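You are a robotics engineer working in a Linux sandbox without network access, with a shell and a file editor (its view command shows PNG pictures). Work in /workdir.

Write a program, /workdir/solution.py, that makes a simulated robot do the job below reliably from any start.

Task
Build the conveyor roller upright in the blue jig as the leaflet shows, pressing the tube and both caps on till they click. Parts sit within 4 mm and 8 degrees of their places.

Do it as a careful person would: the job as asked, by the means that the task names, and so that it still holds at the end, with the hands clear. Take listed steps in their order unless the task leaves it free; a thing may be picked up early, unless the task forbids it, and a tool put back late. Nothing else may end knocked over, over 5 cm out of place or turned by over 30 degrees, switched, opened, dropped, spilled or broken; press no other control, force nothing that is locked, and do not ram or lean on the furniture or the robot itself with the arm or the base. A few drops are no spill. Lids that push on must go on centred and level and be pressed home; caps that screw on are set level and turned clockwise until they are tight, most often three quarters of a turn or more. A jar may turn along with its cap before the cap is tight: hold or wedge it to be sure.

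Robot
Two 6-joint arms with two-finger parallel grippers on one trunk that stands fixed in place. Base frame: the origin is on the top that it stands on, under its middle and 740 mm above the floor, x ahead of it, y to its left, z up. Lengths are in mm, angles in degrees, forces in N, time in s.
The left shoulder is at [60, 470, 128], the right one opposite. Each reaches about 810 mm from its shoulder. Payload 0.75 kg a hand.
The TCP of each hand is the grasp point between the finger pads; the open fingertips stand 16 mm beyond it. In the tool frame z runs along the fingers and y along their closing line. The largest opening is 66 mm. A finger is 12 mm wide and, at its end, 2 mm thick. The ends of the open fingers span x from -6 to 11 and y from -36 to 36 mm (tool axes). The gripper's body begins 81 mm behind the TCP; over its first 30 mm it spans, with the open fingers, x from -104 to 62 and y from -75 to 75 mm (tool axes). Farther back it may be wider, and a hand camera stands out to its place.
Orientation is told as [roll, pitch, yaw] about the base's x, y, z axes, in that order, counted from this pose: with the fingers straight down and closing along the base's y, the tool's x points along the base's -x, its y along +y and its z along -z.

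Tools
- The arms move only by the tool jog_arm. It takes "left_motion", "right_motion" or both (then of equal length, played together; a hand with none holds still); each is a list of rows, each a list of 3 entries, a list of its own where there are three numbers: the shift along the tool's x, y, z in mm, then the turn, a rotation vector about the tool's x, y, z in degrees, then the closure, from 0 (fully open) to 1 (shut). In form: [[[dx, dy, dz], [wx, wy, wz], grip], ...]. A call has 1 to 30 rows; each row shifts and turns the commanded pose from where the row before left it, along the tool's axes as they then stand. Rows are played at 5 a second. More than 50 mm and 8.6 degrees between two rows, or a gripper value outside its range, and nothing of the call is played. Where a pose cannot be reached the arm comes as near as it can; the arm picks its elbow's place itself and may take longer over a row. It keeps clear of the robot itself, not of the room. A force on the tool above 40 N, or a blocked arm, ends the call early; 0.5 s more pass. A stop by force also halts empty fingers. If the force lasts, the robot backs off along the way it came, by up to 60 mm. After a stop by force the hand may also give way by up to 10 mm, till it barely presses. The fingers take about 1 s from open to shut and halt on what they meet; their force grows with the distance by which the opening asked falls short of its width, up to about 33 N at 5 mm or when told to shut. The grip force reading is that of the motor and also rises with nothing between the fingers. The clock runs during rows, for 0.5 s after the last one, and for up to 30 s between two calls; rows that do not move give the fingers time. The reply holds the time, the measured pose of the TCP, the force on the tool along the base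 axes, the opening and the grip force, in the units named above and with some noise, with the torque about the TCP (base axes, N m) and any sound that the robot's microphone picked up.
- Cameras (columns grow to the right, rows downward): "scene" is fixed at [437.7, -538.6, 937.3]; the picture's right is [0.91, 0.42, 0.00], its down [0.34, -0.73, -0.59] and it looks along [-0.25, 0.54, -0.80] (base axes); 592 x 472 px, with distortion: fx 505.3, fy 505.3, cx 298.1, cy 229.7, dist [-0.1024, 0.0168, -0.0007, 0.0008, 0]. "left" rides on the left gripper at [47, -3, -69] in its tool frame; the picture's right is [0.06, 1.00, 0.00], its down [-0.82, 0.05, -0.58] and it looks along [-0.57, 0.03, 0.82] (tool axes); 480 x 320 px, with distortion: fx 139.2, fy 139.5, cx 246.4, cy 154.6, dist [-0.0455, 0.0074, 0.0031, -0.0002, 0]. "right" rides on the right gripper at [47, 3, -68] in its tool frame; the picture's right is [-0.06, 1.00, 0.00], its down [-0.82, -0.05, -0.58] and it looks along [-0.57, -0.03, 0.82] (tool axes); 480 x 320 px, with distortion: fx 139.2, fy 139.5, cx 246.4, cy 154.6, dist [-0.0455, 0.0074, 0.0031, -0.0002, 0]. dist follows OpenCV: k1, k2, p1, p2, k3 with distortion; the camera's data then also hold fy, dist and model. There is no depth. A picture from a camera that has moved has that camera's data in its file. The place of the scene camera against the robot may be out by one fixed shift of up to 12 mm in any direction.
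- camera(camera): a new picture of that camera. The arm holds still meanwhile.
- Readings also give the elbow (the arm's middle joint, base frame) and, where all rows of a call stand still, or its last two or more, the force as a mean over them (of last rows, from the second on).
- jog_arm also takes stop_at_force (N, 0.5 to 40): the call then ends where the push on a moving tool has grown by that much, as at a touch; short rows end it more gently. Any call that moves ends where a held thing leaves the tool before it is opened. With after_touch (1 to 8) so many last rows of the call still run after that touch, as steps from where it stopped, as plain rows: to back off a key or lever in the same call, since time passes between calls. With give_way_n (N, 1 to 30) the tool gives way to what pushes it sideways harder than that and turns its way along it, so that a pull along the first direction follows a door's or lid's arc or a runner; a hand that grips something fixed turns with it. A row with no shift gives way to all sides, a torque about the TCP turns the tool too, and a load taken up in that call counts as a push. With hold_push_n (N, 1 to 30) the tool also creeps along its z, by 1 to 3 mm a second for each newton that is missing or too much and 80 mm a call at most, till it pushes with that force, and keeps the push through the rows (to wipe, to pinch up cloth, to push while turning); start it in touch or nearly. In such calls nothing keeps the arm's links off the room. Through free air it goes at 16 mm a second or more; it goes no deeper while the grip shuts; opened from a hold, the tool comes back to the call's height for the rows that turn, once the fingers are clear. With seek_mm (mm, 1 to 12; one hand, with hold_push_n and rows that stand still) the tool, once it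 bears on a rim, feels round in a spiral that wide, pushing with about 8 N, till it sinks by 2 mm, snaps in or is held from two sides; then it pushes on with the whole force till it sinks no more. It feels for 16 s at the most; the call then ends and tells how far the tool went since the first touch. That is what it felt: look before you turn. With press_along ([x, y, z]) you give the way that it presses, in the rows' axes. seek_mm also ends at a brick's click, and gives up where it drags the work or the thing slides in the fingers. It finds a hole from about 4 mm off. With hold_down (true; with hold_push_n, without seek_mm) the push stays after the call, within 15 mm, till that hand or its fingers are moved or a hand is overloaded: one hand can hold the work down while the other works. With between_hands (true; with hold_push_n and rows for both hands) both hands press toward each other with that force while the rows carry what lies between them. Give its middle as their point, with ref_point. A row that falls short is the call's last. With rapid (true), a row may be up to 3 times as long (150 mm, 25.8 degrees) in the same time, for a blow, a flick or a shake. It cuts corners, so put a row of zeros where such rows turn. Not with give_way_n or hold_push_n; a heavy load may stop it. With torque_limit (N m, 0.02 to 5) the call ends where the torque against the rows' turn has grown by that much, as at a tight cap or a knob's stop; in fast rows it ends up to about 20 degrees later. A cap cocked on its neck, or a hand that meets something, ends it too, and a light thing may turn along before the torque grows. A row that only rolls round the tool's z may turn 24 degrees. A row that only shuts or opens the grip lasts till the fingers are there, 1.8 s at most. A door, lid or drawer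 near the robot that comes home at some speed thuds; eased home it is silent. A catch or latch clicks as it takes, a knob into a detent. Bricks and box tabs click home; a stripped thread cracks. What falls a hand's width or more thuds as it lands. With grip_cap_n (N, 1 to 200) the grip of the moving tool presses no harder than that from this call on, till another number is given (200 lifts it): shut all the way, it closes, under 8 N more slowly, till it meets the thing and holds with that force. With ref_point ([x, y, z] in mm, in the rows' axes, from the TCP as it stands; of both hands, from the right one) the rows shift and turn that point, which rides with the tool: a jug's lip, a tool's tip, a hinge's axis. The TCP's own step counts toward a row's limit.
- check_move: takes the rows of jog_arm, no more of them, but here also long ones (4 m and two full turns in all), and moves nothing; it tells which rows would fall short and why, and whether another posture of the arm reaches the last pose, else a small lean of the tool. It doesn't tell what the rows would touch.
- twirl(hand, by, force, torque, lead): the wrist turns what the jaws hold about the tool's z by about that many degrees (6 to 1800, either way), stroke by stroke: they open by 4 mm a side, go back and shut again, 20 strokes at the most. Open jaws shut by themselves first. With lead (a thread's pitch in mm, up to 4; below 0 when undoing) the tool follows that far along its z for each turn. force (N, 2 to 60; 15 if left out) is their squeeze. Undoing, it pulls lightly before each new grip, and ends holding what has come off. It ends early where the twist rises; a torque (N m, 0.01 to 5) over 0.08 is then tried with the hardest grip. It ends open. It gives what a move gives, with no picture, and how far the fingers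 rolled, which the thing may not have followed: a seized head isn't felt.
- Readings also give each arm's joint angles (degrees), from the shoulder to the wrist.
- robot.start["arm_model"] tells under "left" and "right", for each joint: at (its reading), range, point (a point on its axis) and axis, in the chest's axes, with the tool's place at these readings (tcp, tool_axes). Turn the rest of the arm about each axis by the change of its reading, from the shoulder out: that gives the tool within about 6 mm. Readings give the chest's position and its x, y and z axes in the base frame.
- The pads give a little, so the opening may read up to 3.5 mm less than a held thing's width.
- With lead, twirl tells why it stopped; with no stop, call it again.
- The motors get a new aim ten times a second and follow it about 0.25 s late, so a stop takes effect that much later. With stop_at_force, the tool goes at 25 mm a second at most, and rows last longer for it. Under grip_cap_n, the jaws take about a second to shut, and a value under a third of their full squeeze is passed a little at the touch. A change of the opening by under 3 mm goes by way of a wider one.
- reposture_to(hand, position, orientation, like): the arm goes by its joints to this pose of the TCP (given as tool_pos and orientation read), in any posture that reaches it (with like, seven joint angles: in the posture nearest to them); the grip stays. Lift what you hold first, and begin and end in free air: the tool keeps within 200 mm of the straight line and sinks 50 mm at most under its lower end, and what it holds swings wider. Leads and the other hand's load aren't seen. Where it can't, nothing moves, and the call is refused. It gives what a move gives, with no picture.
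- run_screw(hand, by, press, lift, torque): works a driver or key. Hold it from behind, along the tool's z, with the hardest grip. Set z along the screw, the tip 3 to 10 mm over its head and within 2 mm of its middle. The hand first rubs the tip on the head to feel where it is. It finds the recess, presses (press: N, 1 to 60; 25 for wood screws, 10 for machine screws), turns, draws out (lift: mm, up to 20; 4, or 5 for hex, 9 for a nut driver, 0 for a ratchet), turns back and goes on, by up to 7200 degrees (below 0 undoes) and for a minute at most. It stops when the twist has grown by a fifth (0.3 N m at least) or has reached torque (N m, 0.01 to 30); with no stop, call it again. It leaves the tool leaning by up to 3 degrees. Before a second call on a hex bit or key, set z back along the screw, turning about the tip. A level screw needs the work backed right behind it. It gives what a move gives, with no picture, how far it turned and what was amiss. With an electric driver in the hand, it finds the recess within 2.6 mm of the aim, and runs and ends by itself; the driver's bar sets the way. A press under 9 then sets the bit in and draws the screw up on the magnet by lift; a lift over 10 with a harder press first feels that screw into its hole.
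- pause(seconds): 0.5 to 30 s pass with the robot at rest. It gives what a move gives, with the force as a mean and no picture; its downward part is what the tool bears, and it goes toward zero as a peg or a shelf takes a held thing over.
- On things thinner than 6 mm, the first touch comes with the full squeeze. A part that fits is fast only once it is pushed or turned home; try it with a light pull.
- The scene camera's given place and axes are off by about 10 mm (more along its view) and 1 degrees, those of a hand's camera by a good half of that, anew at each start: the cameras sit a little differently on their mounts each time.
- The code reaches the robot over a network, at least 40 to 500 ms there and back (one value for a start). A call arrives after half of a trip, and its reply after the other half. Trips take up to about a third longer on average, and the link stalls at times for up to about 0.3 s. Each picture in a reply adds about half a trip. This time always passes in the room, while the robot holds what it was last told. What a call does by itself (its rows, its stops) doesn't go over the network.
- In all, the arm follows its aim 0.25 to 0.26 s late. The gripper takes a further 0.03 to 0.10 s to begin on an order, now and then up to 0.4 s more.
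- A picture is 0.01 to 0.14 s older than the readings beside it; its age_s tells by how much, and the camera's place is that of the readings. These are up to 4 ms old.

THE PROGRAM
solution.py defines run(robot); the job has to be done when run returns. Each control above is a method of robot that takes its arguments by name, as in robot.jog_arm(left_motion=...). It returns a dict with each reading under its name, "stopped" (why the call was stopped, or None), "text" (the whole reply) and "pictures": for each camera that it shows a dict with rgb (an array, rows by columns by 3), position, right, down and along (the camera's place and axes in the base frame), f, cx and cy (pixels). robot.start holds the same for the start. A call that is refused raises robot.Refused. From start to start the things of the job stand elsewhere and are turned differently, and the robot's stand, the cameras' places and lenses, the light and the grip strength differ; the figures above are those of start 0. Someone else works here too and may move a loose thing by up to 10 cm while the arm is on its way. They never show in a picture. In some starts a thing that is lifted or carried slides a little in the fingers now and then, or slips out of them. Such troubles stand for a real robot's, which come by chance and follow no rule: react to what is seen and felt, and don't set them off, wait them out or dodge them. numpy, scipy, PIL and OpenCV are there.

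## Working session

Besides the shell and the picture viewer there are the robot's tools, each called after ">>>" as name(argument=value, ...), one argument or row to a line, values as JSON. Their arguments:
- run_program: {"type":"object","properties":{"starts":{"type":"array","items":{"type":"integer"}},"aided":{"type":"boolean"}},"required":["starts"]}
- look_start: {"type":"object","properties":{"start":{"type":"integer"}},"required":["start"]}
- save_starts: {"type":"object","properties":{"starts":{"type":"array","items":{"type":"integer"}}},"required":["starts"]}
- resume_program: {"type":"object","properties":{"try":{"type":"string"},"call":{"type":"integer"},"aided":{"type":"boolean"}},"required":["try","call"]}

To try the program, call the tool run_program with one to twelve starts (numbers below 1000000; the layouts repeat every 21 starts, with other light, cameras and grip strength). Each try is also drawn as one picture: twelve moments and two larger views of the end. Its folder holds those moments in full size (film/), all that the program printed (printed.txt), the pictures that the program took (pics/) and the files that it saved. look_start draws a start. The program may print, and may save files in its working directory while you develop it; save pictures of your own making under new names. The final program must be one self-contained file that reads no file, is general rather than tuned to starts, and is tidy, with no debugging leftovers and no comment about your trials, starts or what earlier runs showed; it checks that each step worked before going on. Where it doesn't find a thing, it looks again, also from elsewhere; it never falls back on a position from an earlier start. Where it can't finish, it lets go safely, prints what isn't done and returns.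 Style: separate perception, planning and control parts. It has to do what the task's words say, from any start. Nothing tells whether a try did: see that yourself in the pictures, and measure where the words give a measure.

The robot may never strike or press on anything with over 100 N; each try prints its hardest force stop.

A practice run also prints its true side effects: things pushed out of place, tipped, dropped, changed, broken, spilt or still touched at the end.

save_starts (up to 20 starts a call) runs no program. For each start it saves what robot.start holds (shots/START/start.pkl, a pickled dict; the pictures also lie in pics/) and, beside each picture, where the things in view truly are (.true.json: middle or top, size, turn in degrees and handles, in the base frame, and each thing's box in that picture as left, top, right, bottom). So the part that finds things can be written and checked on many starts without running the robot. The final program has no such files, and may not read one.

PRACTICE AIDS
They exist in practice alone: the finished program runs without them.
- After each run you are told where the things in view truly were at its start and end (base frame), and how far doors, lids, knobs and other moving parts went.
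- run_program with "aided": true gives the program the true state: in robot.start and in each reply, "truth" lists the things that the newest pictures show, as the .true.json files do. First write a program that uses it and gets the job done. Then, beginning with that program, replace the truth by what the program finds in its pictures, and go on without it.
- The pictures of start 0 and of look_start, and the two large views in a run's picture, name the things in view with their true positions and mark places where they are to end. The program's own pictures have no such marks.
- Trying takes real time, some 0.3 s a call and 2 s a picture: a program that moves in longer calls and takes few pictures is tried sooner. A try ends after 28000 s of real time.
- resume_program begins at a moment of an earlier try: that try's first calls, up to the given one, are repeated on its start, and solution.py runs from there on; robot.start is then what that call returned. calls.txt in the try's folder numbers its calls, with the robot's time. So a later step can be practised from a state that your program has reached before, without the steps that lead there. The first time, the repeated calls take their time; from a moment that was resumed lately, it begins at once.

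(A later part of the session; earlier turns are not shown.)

```bash
cd /workdir/dev; wc -l src/*.py *.py; cat src/10_geom.py src/20_shapes.py
```

```text
  168 src/10_geom.py
  203 src/20_shapes.py
  169 src/30_vision.py
  151 src/35_spot.py
  248 src/40_plan.py
  141 src/50_arm.py
   36 base.py
   20 data.py
   14 dbg.py
   30 dims.py
   21 e1.py
   22 e2.py
   12 e3.py
   81 e4.py
   29 e5.py
   15 kin.py
   16 mont.py
   14 off.py
   12 t1.py
   15 t10.py
   41 t11.py
   25 t12.py
   33 t13.py
   39 t2.py
   75 t3.py
   13 t4.py
   13 t5.py
   18 t6.py
   16 t7.py
   20 t8.py
   17 t9.py
   43 vis0.py
 1770 total
from collections import namedtuple
from itertools import islice

import cv2
import numpy as np
from scipy.spatial.transform import Rotation

# ---------------------------------------------------------------------------------------------
# Geometry (mm and degrees throughout)
# ---------------------------------------------------------------------------------------------

UP = np.array([0.0, 0.0, 1.0])
FINGERS_DOWN = np.diag([-1.0, 1.0, -1.0])


def vec(*values):
    return np.array(values, float)


def norm(v):
    return float(np.linalg.norm(v))


def unit(v):
    return v / np.linalg.norm(v, axis=-1, keepdims=True)


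def turn(rotvec):
    """Rotation matrix of a rotation vector."""
    angle = norm(rotvec)
    if angle < 1e-12:
        return np.eye(3)
    x, y, z = np.asarray(rotvec, float) / angle
    k = np.array([[0, -z, y], [z, 0, -x], [-y, x, 0]])
    angle = np.radians(angle)
    return np.eye(3) + np.sin(angle) * k + (1 - np.cos(angle)) * k @ k


def rotvec(matrix):
    return Rotation.from_matrix(matrix).as_rotvec(degrees=True)


def angle_between(a, b):
    return float(np.degrees(np.arctan2(norm(np.cross(a, b)), np.dot(a, b))))


def swing(a, b):
    """The least rotation that takes direction a to direction b."""
    axis = np.cross(a, b)
    return turn(axis / max(norm(axis), 1e-12) * angle_between(a, b))


def wrap(degrees):
    return (degrees + 180.0) % 360.0 - 180.0


class Pose:
    """A rigid placement: position p and axes R (as columns)."""

    def __init__(self, p=(0, 0, 0), R=None):
        self.p = np.array(p, float)
        self.R = np.eye(3) if R is None else R

    def __matmul__(self, other):
        return Pose(self.p + self.R @ other.p, self.R @ other.R)

    def inverse(self):
        return Pose(-self.R.T @ self.p, self.R.T)

    def apply(self, points):
        return np.asarray(points, float) @ self.R.T + self.p

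    def local(self, points):
        return (np.asarray(points, float) - self.p) @ self.R

    def shifted(self, shift):
        return Pose(self.p + shift, self.R)

    def nudged(self, six):
        """Shifted by six[:3] and turned about its own origin by six[3:], both in outer axes."""
        return Pose(self.p + six[:3], turn(six[3:6]) @ self.R)

    def toward(self, other, share):
        return Pose(self.p + share * (other.p - self.p), self.R @ turn(share * rotvec(self.R.T @ other.R)))

    @property
    def axis(self):
        return self.R[..., 2]


def swivel(yaw, pitch):
    """Rotation about y by `pitch`, then about z by `yaw`; takes arrays too."""
    yaw, pitch = np.radians(np.broadcast_arrays(yaw, pitch))
    cy, sy, cp, sp = np.cos(yaw), np.sin(yaw), np.cos(pitch), np.sin(pitch)
    return np.stack([cy * cp, -sy, cy * sp, sy * cp, cy, sy * sp, -sp, 0 * sp, cp], -1).reshape(yaw.shape + (3, 3))


def azimuth(v):
    return np.degrees(np.arctan2(v[..., 1], v[..., 0]))


def hand_axes(yaw, lean):
    """Tool axes: fingers down, their tips swung by `lean` away from the camera's side, then turned by `yaw`."""
    return swivel(yaw, -np.asarray(lean)) @ FINGERS_DOWN


def pose_of(stance):
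    """The tool pose(s) of stance(s): x, y, z, yaw and lean of a hand that closes along a level line."""
    return Pose(stance[..., :3], hand_axes(stance[..., 3], stance[..., 4]))


def stance_of(pose):
    yaw = azimuth(pose.R[:, 1]) - 90
    return np.r_[pose.p, yaw, np.degrees(np.arctan2(pose.axis @ swivel(yaw, 0)[:, 0], -pose.axis[2]))]


class Kinematics:
    """Closed-form model of one arm, elbow up and wrist not flipped; takes arrays of poses too."""

    LOW = vec(-170, -100, 20, -170, 8, -170)
    HIGH = vec(170, 68, 174, 170, 124, 170)

    def __init__(self, model, chest):
        points = np.array(model["point"], float)
        self.shoulder = points[1] + chest
        self.upper = norm(points[3] - points[1])
        self.fore = norm(points[5] - points[3])
        self.hand = norm(np.array(model["tcp"]) - points[5])
        self.crank = model["at"][3] - angle_between(points[3] - points[1], points[5] - points[3])

    def links(self, q):
        """Elbow, wrist and tool pose at joint angles q."""
        q = np.moveaxis(q, -1, 0)
        elbow = self.shoulder + swivel(q[0], q[1] + self.crank)[..., 2] * self.upper
        forearm = swivel(q[0], q[1] + q[2])
        wrist = elbow + forearm[..., 2] * self.fore
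        R = forearm @ swivel(q[3], q[4]) @ swivel(q[5], 0)
        return elbow, wrist, Pose(wrist + R[..., 2] * self.hand, R)

    def forward(self, q):
        return self.links(q)[2]

    def joints(self, pose):
        d = pose.p - pose.axis * self.hand - self.shoulder
        cosine = ((d * d).sum(-1) - self.upper ** 2 - self.fore ** 2) / (2 * self.upper * self.fore)
        bend = np.arccos(np.clip(cosine, -1, 1))
        raised = np.arctan2(np.hypot(d[..., 0], d[..., 1]), d[..., 2]) - np.arctan2(
            self.fore * np.sin(bend), self.upper + self.fore * np.cos(bend))
        raised, bend = np.degrees([raised, bend])
        m = np.swapaxes(swivel(azimuth(d), raised + bend), -1, -2) @ pose.R
        wrist = np.degrees([np.arctan2(m[..., 1, 2], m[..., 0, 2]), np.arccos(np.clip(m[..., 2, 2], -1, 1)),
                            np.arctan2(m[..., 2, 1], -m[..., 2, 0])])
        return np.stack([azimuth(d), raised - self.crank, bend + self.crank, *wrist], -1)

    def margin(self, q):
        """Degrees left to the nearest joint limit; negative where a pose is out of reach."""
        return np.minimum(q - self.LOW, self.HIGH - q).min(-1)

    def polar(self, stance):
        """A stance as distance and bearing from the shoulder, height, yaw against that bearing, and lean."""
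        d = stance[..., :2] - self.shoulder[:2]
        return np.stack([np.linalg.norm(d, axis=-1), azimuth(d), stance[..., 2],
                         wrap(stance[..., 3] - azimuth(d)), stance[..., 4]], -1)

    def stance(self, polar):
        radius, bearing, z, yaw, lean = np.moveaxis(polar, -1, 0)
        return np.stack([self.shoulder[0] + radius * np.cos(np.radians(bearing)),
                         self.shoulder[1] + radius * np.sin(np.radians(bearing)), z, bearing + yaw, lean], -1)


# ---------------------------------------------------------------------------------------------
# Shapes of the things, each in a frame of its own with z up from its foot
# ---------------------------------------------------------------------------------------------

SEEN, BENCH, OTHER, BLUE, YELLOW, RED, WHITE, PAPER, GREY, BLACK, DARK = range(11)      # classes of colour


def circle(radius, z, count):
    """Points and tangents."""
    a = np.linspace(0, 2 * np.pi, count, endpoint=False)
    return (np.c_[radius * np.cos(a), radius * np.sin(a), np.full(count, float(z))],
            np.c_[-np.sin(a), np.cos(a), 0 * a])


def line(a, b, count):
    """Points and tangents."""
    a, b = np.asarray(a, float), np.asarray(b, float)
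    return a + (b - a) * ((np.arange(count) + 0.5) / count)[:, None], np.tile(unit(b - a), (count, 1))


def joined(pieces):
    return [np.concatenate(column) for column in zip(*pieces)]


def span_inside(points, eye, normals, offsets):
    """The stretch of each sight line (0 at the point, 1 at the eye) where normals . x <= offsets."""
    excess = points @ normals.T - offsets
    slope = (eye - points) @ normals.T
    t = -excess / np.where(abs(slope) < 1e-9, 1e-9, slope)
    return np.where(slope < 0, t, 0).max(1).clip(min=0), np.where(slope >= 0, t, 1).min(1).clip(max=1)


class Shape:
    """A stack of cylinders (radius, foot, top), on an optional plate (half width, half depth, top).

    `top` and `foot` list the rings (radius, colour inside it) that show on its two ends.
    """

    def __init__(self, cylinders, colour, top=(), foot=(), plate=None):
        self.cylinders, self.colour, self.plate = cylinders, colour, plate
        self.height = max(c[2] for c in cylinders)
        self.radius = max(c[0] for c in cylinders)
        self.ends = ((self.height, 1, top), (0, -1, foot))
        self.skin = joined(self.patches())
        self.hull = np.vstack([circle(r, z, 12)[0] for r, *levels in cylinders for z in levels]
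                              + ([self.corners(0), self.corners(plate[2])] if plate else []))

    def corners(self, z):
        w, d = self.plate[:2]
        return vec([w, d, z], [-w, d, z], [-w, -d, z], [w, -d, z])

    def patches(self):
        """Sample points of the surface, with their normals (as long as their area) and colours."""
        for r, foot, top in self.cylinders:
            levels = int(1 + (top - foot) / 25)
            for z in foot + (np.arange(levels) + 0.5) * (top - foot) / levels:
                points = circle(r, z, 8)[0]
                yield points, points * vec(1, 1, 0) * np.pi / 4 * (top - foot) / levels, np.full(8, self.colour)
        for end, way, rings in self.ends[:1 if self.plate else 2]:
            radii = sorted({0} | {c[0] for c in self.cylinders} | {ring[0] for ring in rings})
            for inner, outer in zip(radii, radii[1:]):
                z = way * max(way * z for r, *levels in self.cylinders if r >= outer for z in levels)
                colour = next((colour for r, colour in rings if r >= outer), self.colour)
                normal = way * UP * np.pi * (outer ** 2 - inner ** 2) / 6
                yield circle((inner + 2 * outer) / 3, z, 6)[0], np.tile(normal, (6, 1)), np.full(6, colour)
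        if self.plate:
            corners = self.corners(self.plate[2]) * vec(0.8, 0.8, 1)
            points = np.vstack([line(a, b, 4)[0] for a, b in zip(corners, np.roll(corners, 1, 0))])
            area = 4 * self.plate[0] * self.plate[1] - np.pi * self.radius ** 2
            yield points, np.tile(UP * area / 16, (16, 1)), np.full(16, self.colour)

    def outline(self, eye):
        """Points and tangents of the edges that may show from the eye."""
        radii = [c[0] for c in self.cylinders]
        pieces = [circle(r, z, int(16 + 1.2 * r)) for z, way, rings in self.ends for r, _ in rings
                  if way * (eye[2] - z) > 0 and r not in radii]
        for r, foot, top in self.cylinders:
            for z, way in ((top, 1), (foot, -1)):
                points, tangents = circle(r, z, int(16 + 1.2 * r))
                shows = (points[:, :2] @ eye[:2] > r * r) | (way * (eye[2] - z) > 0)
                pieces.append((points[shows], tangents[shows]))
            reach = np.hypot(eye[0], eye[1])
            if reach > 1.05 * r and top - foot > 6:
                for side in (-1, 1):
                    a = np.arctan2(eye[1], eye[0]) + side * np.arccos(r / reach)
                    x, y = r * np.cos(a), r * np.sin(a)
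                    pieces.append(line([x, y, foot], [x, y, top], int(2 + (top - foot) / 5)))
        if self.plate:
            corners = self.corners(0)
            for a, b in zip(corners, np.roll(corners, 1, 0)):
                middle = (a + b) / 2
                z = 0 if (eye - middle) @ middle > 0 else self.plate[2]
                pieces.append(line(a + z * UP, b + z * UP, int(4 + norm(a - b) / 7)))
        return joined(pieces)

    def hides(self, points, eye, grow=-0.15):
        """Which of the points this shape, grown by that much, hides from the eye."""
        hidden = np.zeros(len(points), bool)
        way = (eye - points)[:, :2]
        for r, foot, top in self.cylinders:
            t0, t1 = span_inside(points, eye, vec([0, 0, 1], [0, 0, -1]), vec(top, -foot) + grow)
            t = np.clip(-(points[:, :2] * way).sum(1) / ((way * way).sum(1) + 1e-9), t0, t1)
            hidden |= (t0 < t1) & (np.linalg.norm(points[:, :2] + t[:, None] * way, axis=1) < r + grow)
        if self.plate:
            t0, t1 = span_inside(points, eye, np.r_[np.eye(3), -np.eye(3)], np.r_[self.plate, self.plate[:2], 0] + grow)
            hidden |= t0 < t1
        return hidden

    def distance(self, points):
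        """How far the points lie outside the shape (negative inside)."""
        aside, z = np.hypot(points[..., 0], points[..., 1]), points[..., 2]
        gaps = [np.stack([aside - r, abs(z - (foot + top) / 2) - (top - foot) / 2], -1) for r, foot, top in self.cylinders]
        gaps = [outside(gap) for gap in gaps]
        if self.plate:
            gaps.append(outside(abs(points) - self.plate))
        return np.min(gaps, 0)


def outside(gaps):
    """Signed distance from a box, given the gaps along its axes."""
    return np.linalg.norm(gaps.clip(min=0), axis=-1) + gaps.max(-1).clip(max=0)


class Leaflet:
    """The leaflet on its stand: a face that leans back along y."""

    HALF_WIDTH, FOOT, TOP, BACK = 210.0, vec(0, -96, 0), vec(0, 50, 264), 96.0
    NORMAL = np.cross(vec(1, 0, 0), unit(TOP - FOOT))

    def on_face(self, across, upward):
        """Points of the face's plane; the face spans -1 to 1 across and 0 to 1 upward."""
        across, upward = (a.ravel()[:, None] for a in np.meshgrid(across, upward))
        return self.FOOT + upward * (self.TOP - self.FOOT) + across * vec(self.HALF_WIDTH, 0, 0)

    def outline(self, eye):
        corners = self.on_face([-1, 1], [0, 1])[[0, 1, 3, 2]]
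        return joined([line(a, b, 24) for a, b in zip(corners, np.roll(corners, 1, 0))])

    def hides(self, points, eye, grow=-0.15):
        normals = np.vstack([self.NORMAL, -self.NORMAL, np.eye(3)[[0, 2]], -np.eye(3)[[0, 2]]])
        plane = self.NORMAL @ self.FOOT
        t0, t1 = span_inside(points, eye, normals, vec(plane, 4 - plane, self.HALF_WIDTH, self.TOP[2], self.HALF_WIDTH, 0) + grow)
        return t0 < t1

    def distance(self, points):
        across = np.maximum.reduce([(points - self.FOOT) @ self.NORMAL, points[..., 2] - self.TOP[2],
                                    points[..., 1] - self.BACK, self.FOOT[1] - points[..., 1]])
        return outside(np.stack([across, abs(points[..., 0]) - self.HALF_WIDTH], -1))


class Fingers:
    """The two finger ends at a given opening, in the tool frame."""

    def __init__(self, opening):
        self.half = opening / 2

    def outline(self, eye):
        near, far = vec(9.06, self.half + 0.58, 16.23), vec(-0.75, self.half + 0.09, 15.15)
        corners = [near + 30 * vec(0.196, 0.453, -1), near, far, far + 50 * vec(-0.36, 0.098, -1)]
        pieces = []
        for mirror in (vec(1, 1, 1), vec(1, -1, 1)):
            for a, b, count in zip(corners, corners[1:], (14, 5, 14)):
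                a, b = (a + 0.07 * (b - a)) * mirror, (b - 0.07 * (b - a)) * mirror
                pieces.append(line(a, b, count))
        return joined(pieces)

    def hides(self, points, eye, grow=-5.0):
        hidden = np.zeros(len(points), bool)
        for s in (-1, 1):
            normals = vec([0, 0, 1], [0, 0, -1], [0, -s, -0.098], [0, s, 0.55], [-1, 0, 0.36], [1, 0, 0.2])
            offsets = vec(16, 70, -self.half - 1.6, self.half + 10.3, 6.2, 12.3) + grow
            t0, t1 = span_inside(points, eye, normals, offsets)
            hidden |= t0 < t1
        return hidden


LEAFLET = Leaflet()
JIG = Shape([(20, 12, 42)], BLUE, top=[(8.2, OTHER), (20, OTHER)], plate=(55, 55, 12))
HOLDER = Shape([(11.7, 5, 32)], WHITE, plate=(20, 30, 5))
SPINDLE = Shape([(3.5, 0, 2.5), (6, 2.5, 192.5), (3.5, 192.5, 195)], OTHER)
PULLEY = Shape([(22.8, 0, 28), (25, 28, 32), (21.6, 32, 44), (19.6, 44, 46)], DARK,
               top=[(6.8, DARK), (19.6, GREY)], foot=[(6.8, DARK), (22.8, GREY)])
TUBE = Shape([(25, 0, 100)], DARK, top=[(21.9, BLACK)], foot=[(21.9, BLACK)])
BEARING_CAP = Shape([(21.3, 0, 12), (25, 12, 17), (18, 17, 27.7)], YELLOW,
                    top=[(6.3, OTHER), (8.6, OTHER), (11.7, OTHER), (13.6, OTHER)], foot=[(6.3, OTHER)])
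SPINDLE_CAP = Shape([(10.5, 0, 20)], RED, foot=[(6.2, OTHER)])

MAX_OPENING = 66.0
PADS = vec(3, 0, 9)      # the point between the pads, in the tool frame, that is set on a part's axis
SPINDLE_TOP = 207.0      # above the bench, once it stands in the jig

# Heights of a part's foot above the bench: `seat` when it is home, `gates` where it has to find its way in.
# It is gripped with the fingertips `tips` above its foot, where it is `width` across.
Part = namedtuple("Part", "name shape tips width seat gates clicks reversible")
PARTS = (
    Part("spindle", SPINDLE, 134.0, 12.0, 12.0, (42.0,), False, True),
    Part("pulley", PULLEY, 33.5, 43.2, 42.0, (SPINDLE_TOP,), False, False),
    Part("tube", TUBE, 73.0, 50.0, 74.0, (SPINDLE_TOP, 88.0), True, True),
    Part("yellow cap", BEARING_CAP, 18.5, 36.0, 162.0, (SPINDLE_TOP,), True, False),
    Part("red cap", SPINDLE_CAP, 6.0, 21.0, 191.0, (SPINDLE_TOP,), True, False),
)
```

```bash
cd /workdir/dev; cat src/30_vision.py src/35_spot.py
```

```text
# ---------------------------------------------------------------------------------------------
# Perception: pictures, and fitting shapes to their edges
# ---------------------------------------------------------------------------------------------

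def sample(image, pixels):
    flat = np.nan_to_num(pixels).reshape(-1, 2).clip(-10, 2000).astype(np.float32)
    grid = np.zeros((-(-len(flat) // 1024) * 1024 or 1024, 2), np.float32)
    grid[:len(flat)] = flat
    values = cv2.remap(image, grid.reshape(-1, 1024, 2), None, cv2.INTER_LINEAR, borderMode=cv2.BORDER_REPLICATE)
    return values.reshape(len(grid), -1)[:len(flat)].reshape(pixels.shape[:-1] + image.shape[2:])


class View:
    """One picture with its lens. `camera` is where it was taken from; `tool` that of its hand, if any."""

    def __init__(self, picture):
        self.rgb = picture["rgb"]
        u, _, v = np.linalg.svd(np.c_[picture["right"], picture["down"], picture["along"]])
        self.camera = Pose(picture["position"], u @ v)
        self.focal = vec(picture["f"], picture.get("fy", picture["f"]))
        self.middle = vec(picture["cx"], picture["cy"])
        self.dist = np.array(picture.get("dist", np.zeros(5)), float)
        self.size = vec(*self.rgb.shape[1::-1])
        self.tool = self.mount = self.fingers = None
        tones = np.sqrt(self.rgb.astype(np.float32) + 8) * 20
        self.tones = cv2.GaussianBlur(tones, (0, 0), 0.6)

    def project(self, local):
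        """Pixels of points given in the camera's frame; those behind or far aside land off the picture."""
        depth = np.maximum(local[..., 2], 1e-6)
        x, y = local[..., 0] / depth, local[..., 1] / depth
        r2 = x * x + y * y
        k1, k2, p1, p2, k3 = self.dist
        limit = 2.0 * ((self.size / 2 / self.focal) ** 2).sum()
        q = np.minimum(r2, limit)
        scale, skew = 1 + q * (k1 + q * (k2 + q * k3)), r2 < limit
        return np.stack([x * scale + skew * (2 * p1 * x * y + p2 * (r2 + 2 * x * x)),
                         y * scale + skew * (p1 * (r2 + 2 * y * y) + 2 * p2 * x * y)], -1) * self.focal + self.middle

    def rays(self, pixels):
        """Directions of the pixels in the camera's frame."""
        lens = vec([self.focal[0], 0, self.middle[0]], [0, self.focal[1], self.middle[1]], [0, 0, 1])
        flat = cv2.undistortPoints(pixels[:, None], lens, self.dist)[:, 0]
        return unit(np.c_[flat, np.ones(len(flat))])

    def inside(self, pixels, border=2.0):
        return ((pixels > border) & (pixels < self.size - 1 - border)).all(-1)

    def trace(self, camera, bodies, index):
        """The visible outline of one of the bodies (shape, pose): its points, pixels and pixel normals."""
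        shape, pose = bodies[index]
        points, tangents = shape.outline(pose.local(camera.p))
        relative = camera.inverse() @ pose
        pixels = self.project(relative.apply(points))
        along = self.project(relative.apply(points + 0.1 * tangents)) - pixels
        seen = self.inside(pixels)
        for k, (other, place) in enumerate(bodies):
            where, eye = place.local(pose.apply(points)), place.local(camera.p)
            if k == index:
                seen &= ~other.hides(where, eye)
            elif norm(place.local(pose.p)[:2]) < 12 and not isinstance(other, Fingers):
                seen &= ~other.hides(where, eye, 0.3)
            else:
                seen &= ~other.hides(where, eye, 1.2)
        return points[seen], pixels[seen], unit(np.c_[along[:, 1], -along[:, 0]][seen] + 1e-12)

    def slope(self, pixels, normals):
        """How sharply the colour changes across an edge supposed at these pixels."""
        side = 1.2 * normals[..., ::-1] * vec(1, -1)
        step = sum(sample(self.tones, pixels + k * side + 0.5 * normals) - sample(self.tones, pixels + k * side - 0.5 * normals)
                   for k in (-1, 0, 1))
        return np.linalg.norm(step, axis=-1) / 3

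    def edges(self, pixels, normals, reach):
        """Offset along each normal to the likeliest edge within reach, and its strength."""
        t = np.arange(-reach - 0.5, reach + 0.51, 0.25)
        g = self.slope(pixels[:, None] + t[:, None] * normals[:, None], normals[:, None])
        g = (g[:, :-2] + 2 * g[:, 1:-1] + g[:, 2:]) / 4
        a, b, c, t = g[:, :-2], g[:, 1:-1], g[:, 2:], t[2:-2]
        score = np.where((b >= a) & (b >= c), np.sqrt(b) * np.exp(-0.5 * (t / reach) ** 2), 0)
        at = np.arange(len(g)), score.argmax(1)
        offset = t[at[1]] + 0.125 * (a[at] - c[at]) / np.minimum(a[at] - 2 * b[at] + c[at], -1e-6)
        return offset, np.where(score[at] > 0, b[at], 0)


class Fit:
    """Fits parameters so that outlines lie on edges.

    `scene(x)` gives, for each picture, (view, camera pose, bodies, how many of the first bodies to fit);
    the other bodies only hide things. The parameters are expected near zero, within `spread`.
    """

    FAINT = 4.0      # weakest slope that counts as an edge
    NOISE = 0.6      # px; generous, as neighbouring points err together

    def __init__(self, scene, spread, start=None):
        self.scene, self.spread = scene, np.array(spread, float)
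        self.x = np.zeros(len(spread)) if start is None else np.array(start, float)
        self.error, self.support, self.count = self.spread, {}, {}

    def traces(self):
        return [(i, k, view, bodies[k][0]) + view.trace(camera, bodies, k)
                for i, (view, camera, bodies, fitted) in enumerate(self.scene(self.x)) for k in range(fitted)]

    def pixels(self, x, traces):
        scene = self.scene(x)
        return np.vstack([view.project((scene[i][1].inverse() @ scene[i][2][k][1]).apply(points))
                          for i, k, view, _, points, _, _ in traces])

    def scan(self, candidates, cap=25.0):
        """Moves to the best of the candidate changes, judged by the edges under the outlines."""
        traces = self.traces()
        if not sum(len(t[4]) for t in traces):
            return self
        base = self.pixels(self.x, traces)
        used = np.flatnonzero(abs(candidates).max(0))
        flow = np.array([self.pixels(self.x + np.eye(len(self.x))[j], traces) - base for j in used])
        score, first = np.zeros(len(candidates)), 0
        for _, _, view, _, points, pixels, normals in traces:
            moved = pixels + np.tensordot(candidates[:, used], flow[:, first:first + len(points)], 1)
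            score += np.sqrt(view.slope(moved, normals).clip(max=cap) / cap).sum(1)
            first += len(points)
        self.x = self.x + candidates[np.argmax(score - 0.5 * (((self.x + candidates) / self.spread) ** 2).sum(1))]
        return self

    def refine(self, reaches=(3.0, 2.0, 1.5, 1.25)):
        for reach in reaches:
            traces = [t for t in self.traces() if len(t[4])]
            self.support, self.count = {}, {}
            if not traces:
                return self
            offset, strength = np.hstack([t[2].edges(t[5], t[6], reach) for t in traces])
            normals, base = np.vstack([t[6] for t in traces]), np.vstack([t[5] for t in traces])
            jacobian = np.array([((self.pixels(self.x + 0.01 * e, traces) - base) * normals).sum(1) / 0.01
                                 for e in np.eye(len(self.x))]).T
            trust = (strength > self.FAINT) * np.minimum(strength / (3 * self.FAINT), 1) / self.NOISE ** 2
            step = np.zeros(len(self.x))
            for width in (reach, 0.6 * reach, 0.35 * reach, 0.3 * reach, 0.3 * reach):
                weight = trust / (1 + ((offset - jacobian @ step) / width) ** 2) ** 2
                information = jacobian.T @ (weight[:, None] * jacobian) + np.diag(self.spread ** -2)
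                step = np.linalg.solve(information, jacobian.T @ (weight * offset) - self.x / self.spread ** 2)
            self.x = self.x + step
            self.error = np.sqrt(np.diag(np.linalg.inv(information)))
            good = (strength > self.FAINT) & (abs(offset - jacobian @ step) < 0.7)
            owner = np.concatenate([[t[1]] * len(t[4]) for t in traces])
            for k in set(owner):
                self.support[k], self.count[k] = good[owner == k].mean(), int(good[owner == k].sum())
        return self


def grid_of(size, **axes):
    """All combinations of changes; axes are given as p<index>=(half range, step)."""
    values = [np.arange(-int(half / step), int(half / step) + 1) * step for half, step in axes.values()]
    changes = np.zeros((int(np.prod([len(v) for v in values])), size))
    changes[:, [int(name[1:]) for name in axes]] = np.stack(np.meshgrid(*values), -1).reshape(len(changes), -1)
    return changes


def fit_mount(view, nominal):
    """Where the hand camera truly sits on its gripper, from the open fingers in its picture."""
    def mount(x):
        return nominal @ Pose().nudged(x)

    fit = Fit(lambda x: [(view, mount(x), [(view.fingers, Pose())], 1)], [4, 4, 9, 0.4, 0.4, 0.4])
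    fit.scan(grid_of(6, p0=(12, 1.5), p1=(12, 1.5), p2=(20, 2.5)), cap=50).scan(grid_of(6, p0=(3, 1), p1=(3, 1), p2=(4, 1)), cap=50)
    fit.refine()
    return mount(fit.x), fit.support.get(0, 0.0)



# ---------------------------------------------------------------------------------------------
# Perception: spotting things on the bench by their colour and silhouette
# ---------------------------------------------------------------------------------------------

WORK_AREA = vec([-130, -440], [700, 600])
AROUND = np.array([[np.cos(a), np.sin(a)] for a in np.radians(np.arange(0, 360, 30))])


def ramp(x, zero, one):
    return np.clip((x - zero) / (one - zero), 0, 1)


def colour_classes(rgb, seen):
    """How well each pixel fits each class; colours are judged against the green of the bench."""
    logs = cv2.GaussianBlur(np.log(rgb.astype(np.float32) + 6), (0, 0), 0.5)

    def tones(values):
        return values[..., 0] - values[..., 1], values[..., 2] - values[..., 1], values.mean(-1)

    red, blue, light = tones(logs)
    green = (red + blue < -0.18) & (red < -0.02) & (light > 3.9)
    red, blue, light = tones(logs - (np.median(logs[green], 0) if green.sum() > 200 else vec(4.83, 5.0, 4.83)))
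    neutral = ramp(red, 0.07, 0.12) * ramp(red, 0.38, 0.28) * ramp(blue - red, 0.18, 0.1) * ramp(blue - red, -0.3, -0.2)
    classes = np.zeros((DARK + 1,) + light.shape, np.float32)
    classes[SEEN] = 1
    classes[BENCH] = ramp(red, 0.13, 0.08) * ramp(abs(blue), 0.19, 0.13) * ramp(light, -1.0, -0.65)
    classes[OTHER] = 1 - classes[BENCH]
    classes[BLUE] = ramp(blue - red, 0.1, 0.2) * ramp(blue, 0.14, 0.22)
    classes[YELLOW] = ramp(red, 0.05, 0.15) * ramp(blue, -0.12, -0.3)
    classes[RED] = ramp(red, 0.4, 0.6) * ramp(blue, -0.3, -0.15)
    classes[WHITE] = neutral * ramp(light, -0.3, 0.0) * ramp(blue - red, 0.0, -0.05)
    classes[PAPER] = cv2.morphologyEx(classes[WHITE], cv2.MORPH_CLOSE, np.ones((17, 17))) * classes[OTHER]
    classes[GREY] = neutral * ramp(light, 0.2, 0.0) * ramp(light, -1.2, -0.9)
    classes[BLACK] = ramp(light, -0.65, -0.95)
    classes[DARK] = np.maximum(neutral * ramp(light, 0.2, 0.0), ramp(light, -0.4, -0.7) * ramp(red, 0.6, 0.4))
    return np.pad(classes * seen, ((0, 0), (1, 1), (1, 1)))


class Colours:
    """A picture's colour classes, leaving out what the given bodies (shape, pose) hide."""

    def __init__(self, view, hiders=()):
        self.view = view
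        columns, rows = np.meshgrid(np.arange(1.5, view.size[0], 4), np.arange(1.5, view.size[1], 4))
        rays = view.rays(np.stack([columns, rows], -1).reshape(-1, 2)) @ view.camera.R.T
        points = view.camera.p + rays * (view.camera.p[2] / np.maximum(-rays[:, 2:], 0.2))
        seen = np.ones(len(points), bool)
        for shape, pose in hiders:
            seen &= ~shape.hides(pose.local(points), pose.local(view.camera.p), 3.0)
        seen = cv2.resize(seen.reshape(rows.shape).astype(np.float32), view.rgb.shape[1::-1])
        self.classes = colour_classes(view.rgb, seen)

    def pixels(self, points):
        return self.view.project(self.view.camera.local(points))

    def at(self, pixels, colour):
        index = np.clip(pixels + 1.5, 0, self.view.size + 1).astype(int)
        return self.classes[colour, index[..., 1], index[..., 0]]

    def likeness(self, shape, attitude, places):
        """From 0 to 1: how much the picture looks as if the shape lay in that attitude at each of the places."""
        points, normals, colours = shape.skin
        pixels = self.pixels(places[:, None] + attitude.apply(points))
        area = (unit(self.view.camera.p - places - attitude.p) @ attitude.R @ normals.T).clip(min=0)
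        seen = (area * self.at(pixels, SEEN)).sum(1) + 1e-6
        within = (area * self.at(pixels, colours)).sum(1) / seen

        hull = self.pixels(places[:, None] + attitude.apply(shape.hull))
        corners = np.take_along_axis(hull, (hull @ AROUND.T).argmax(1)[..., None], 1)
        sides = np.roll(corners, -1, 1) - corners
        length = np.linalg.norm(sides, axis=-1) + 1e-6
        margin = 1.2 + 0.025 * np.ptp(corners, axis=1).min(1)[:, None, None]
        rim = corners + margin * sides[..., ::-1] * vec(1, -1) / length[..., None]
        rim = np.stack([rim + share * sides for share in (0.2, 0.5, 0.8)])
        free = (length * self.at(rim, BENCH)).sum((0, 2))
        foreign = (length * (self.at(rim, OTHER) - self.at(rim, shape.colour))).sum((0, 2))
        around = (free + 0.5 * np.minimum(foreign, free)) / ((length * self.at(rim, SEEN)).sum((0, 2)) + 1e-6)
        return within * around * ramp(seen / area.sum(1), 0.5, 0.9)

    def spot(self, shape, attitudes, allowed, most=2):
        """The likeliest sightings of the shape among the places that `allowed` passes, best first."""
        step = max(shape.radius / 2.5, 4.0)
        places = np.stack(np.meshgrid(*(np.arange(a, b, step) for a, b in WORK_AREA.T), [0.0]), -1).reshape(-1, 3)
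        probes = self.pixels(places[:, None] + circle(0.8 * shape.radius, shape.radius / 2, 5)[0])
        places = places[self.at(probes, shape.colour).max(1) > 0.5]
        places = places[allowed(places)]
        if not len(places):
            return []
        scores = np.array([self.likeness(shape, attitude, places) for attitude in attitudes])
        sightings = []
        while len(sightings) < most and scores.max() > 0.2:
            k, i = np.unravel_index(scores.argmax(), scores.shape)
            near = places[i] + grid_of(3, p0=(step, step / 4), p1=(step, step / 4))
            fine = self.likeness(shape, attitudes[k], near)
            place = near[fine > fine.max() - 0.02].mean(0)
            sight = place - self.view.camera.p
            sightings.append(Sighting(attitudes[k].shifted(place), place, fine.max(), 0.025 * (sight @ sight) / -sight[2]))
            scores[:, np.linalg.norm(places - place, axis=1) < 50] = 0
        return sightings


Sighting = namedtuple("Sighting", "pose place score error")


def standing(yaws=(0,)):
    return [Pose(R=turn(yaw * UP)) for yaw in yaws]


def fallen(shape):
    """The attitudes of a part that lies on its side or stands on its head."""
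    lying = [turn(yaw * UP) @ turn(vec(0, 90, 0)) for yaw in range(0, 360, 15)]
    return ([Pose(shape.radius * UP - R[:, 2] * shape.height / 2, R) for R in lying]
            + [Pose(shape.height * UP, turn(vec(180, 0, 0)))])


def agreed(sightings):
    """The sighting that most of the others bear out, moved to their mean place, with their summed merit."""
    best = None
    for one in sightings:
        group = [s for s in sightings if norm(s.place - one.place) < 15 + 1.5 * max(s.error, one.error)]
        merit = sum(s.score ** 3 for s in group)
        weights = [s.score ** 3 / s.error ** 2 for s in group]
        lead, place = group[int(np.argmax(weights))], np.average([s.place for s in group], 0, weights)
        if best is None or merit > best.score:
            best = Sighting(lead.pose.shifted(place - lead.place), place, merit, lead.error)
    return best


def spot_leaflet(pictures):
    """The pose of the leaflet that fits all the pictures (as Colours) best, and how well it fits."""
    def fit(yaw, places, count, gap):
        across, upward = np.linspace(-0.9, 0.9, count + 1), np.linspace(0.08, 0.92, count)
        inner, outer = (np.vstack([LEAFLET.on_face(vec(-1, 1) * (1 + out / 210), upward),
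                                   LEAFLET.on_face(across, [-out / 300, 1 + out / 300])]) for out in (-gap, gap))
        R, total = turn(yaw * UP), 0
        for picture in pictures:
            facing = (picture.view.camera.p - places - R @ LEAFLET.FOOT) @ (R @ LEAFLET.NORMAL) > 0
            face, within, beyond = (picture.pixels(places[:, None] + points @ R.T)
                                    for points in (LEAFLET.on_face(across, upward), inner, outer))
            border = picture.at(within, PAPER) * (picture.at(beyond, SEEN) + picture.at(beyond, BENCH) - 2 * picture.at(beyond, PAPER))
            total = total + facing * (border.mean(1) + (0.3 * picture.at(face, WHITE) - picture.at(face, BENCH)).mean(1))
        return total.max(), yaw, places[total.argmax()]

    everywhere = grid_of(3, p0=(600, 40), p1=(400, 40)) + vec(100, 0, 0)
    best = max((fit(yaw, everywhere, 3, 35) for yaw in range(0, 360, 12)), key=lambda f: f[0])
    for half in (100, 50, 25):
        places = best[2] + grid_of(3, p0=(half, half / 5), p1=(half, half / 5))
        best = max((fit(best[1] + k * half / 25, places, 8, half / 4) for k in range(-4, 5)), key=lambda f: f[0])
    return Pose(best[2], turn(best[1] * UP)), best[0]
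```

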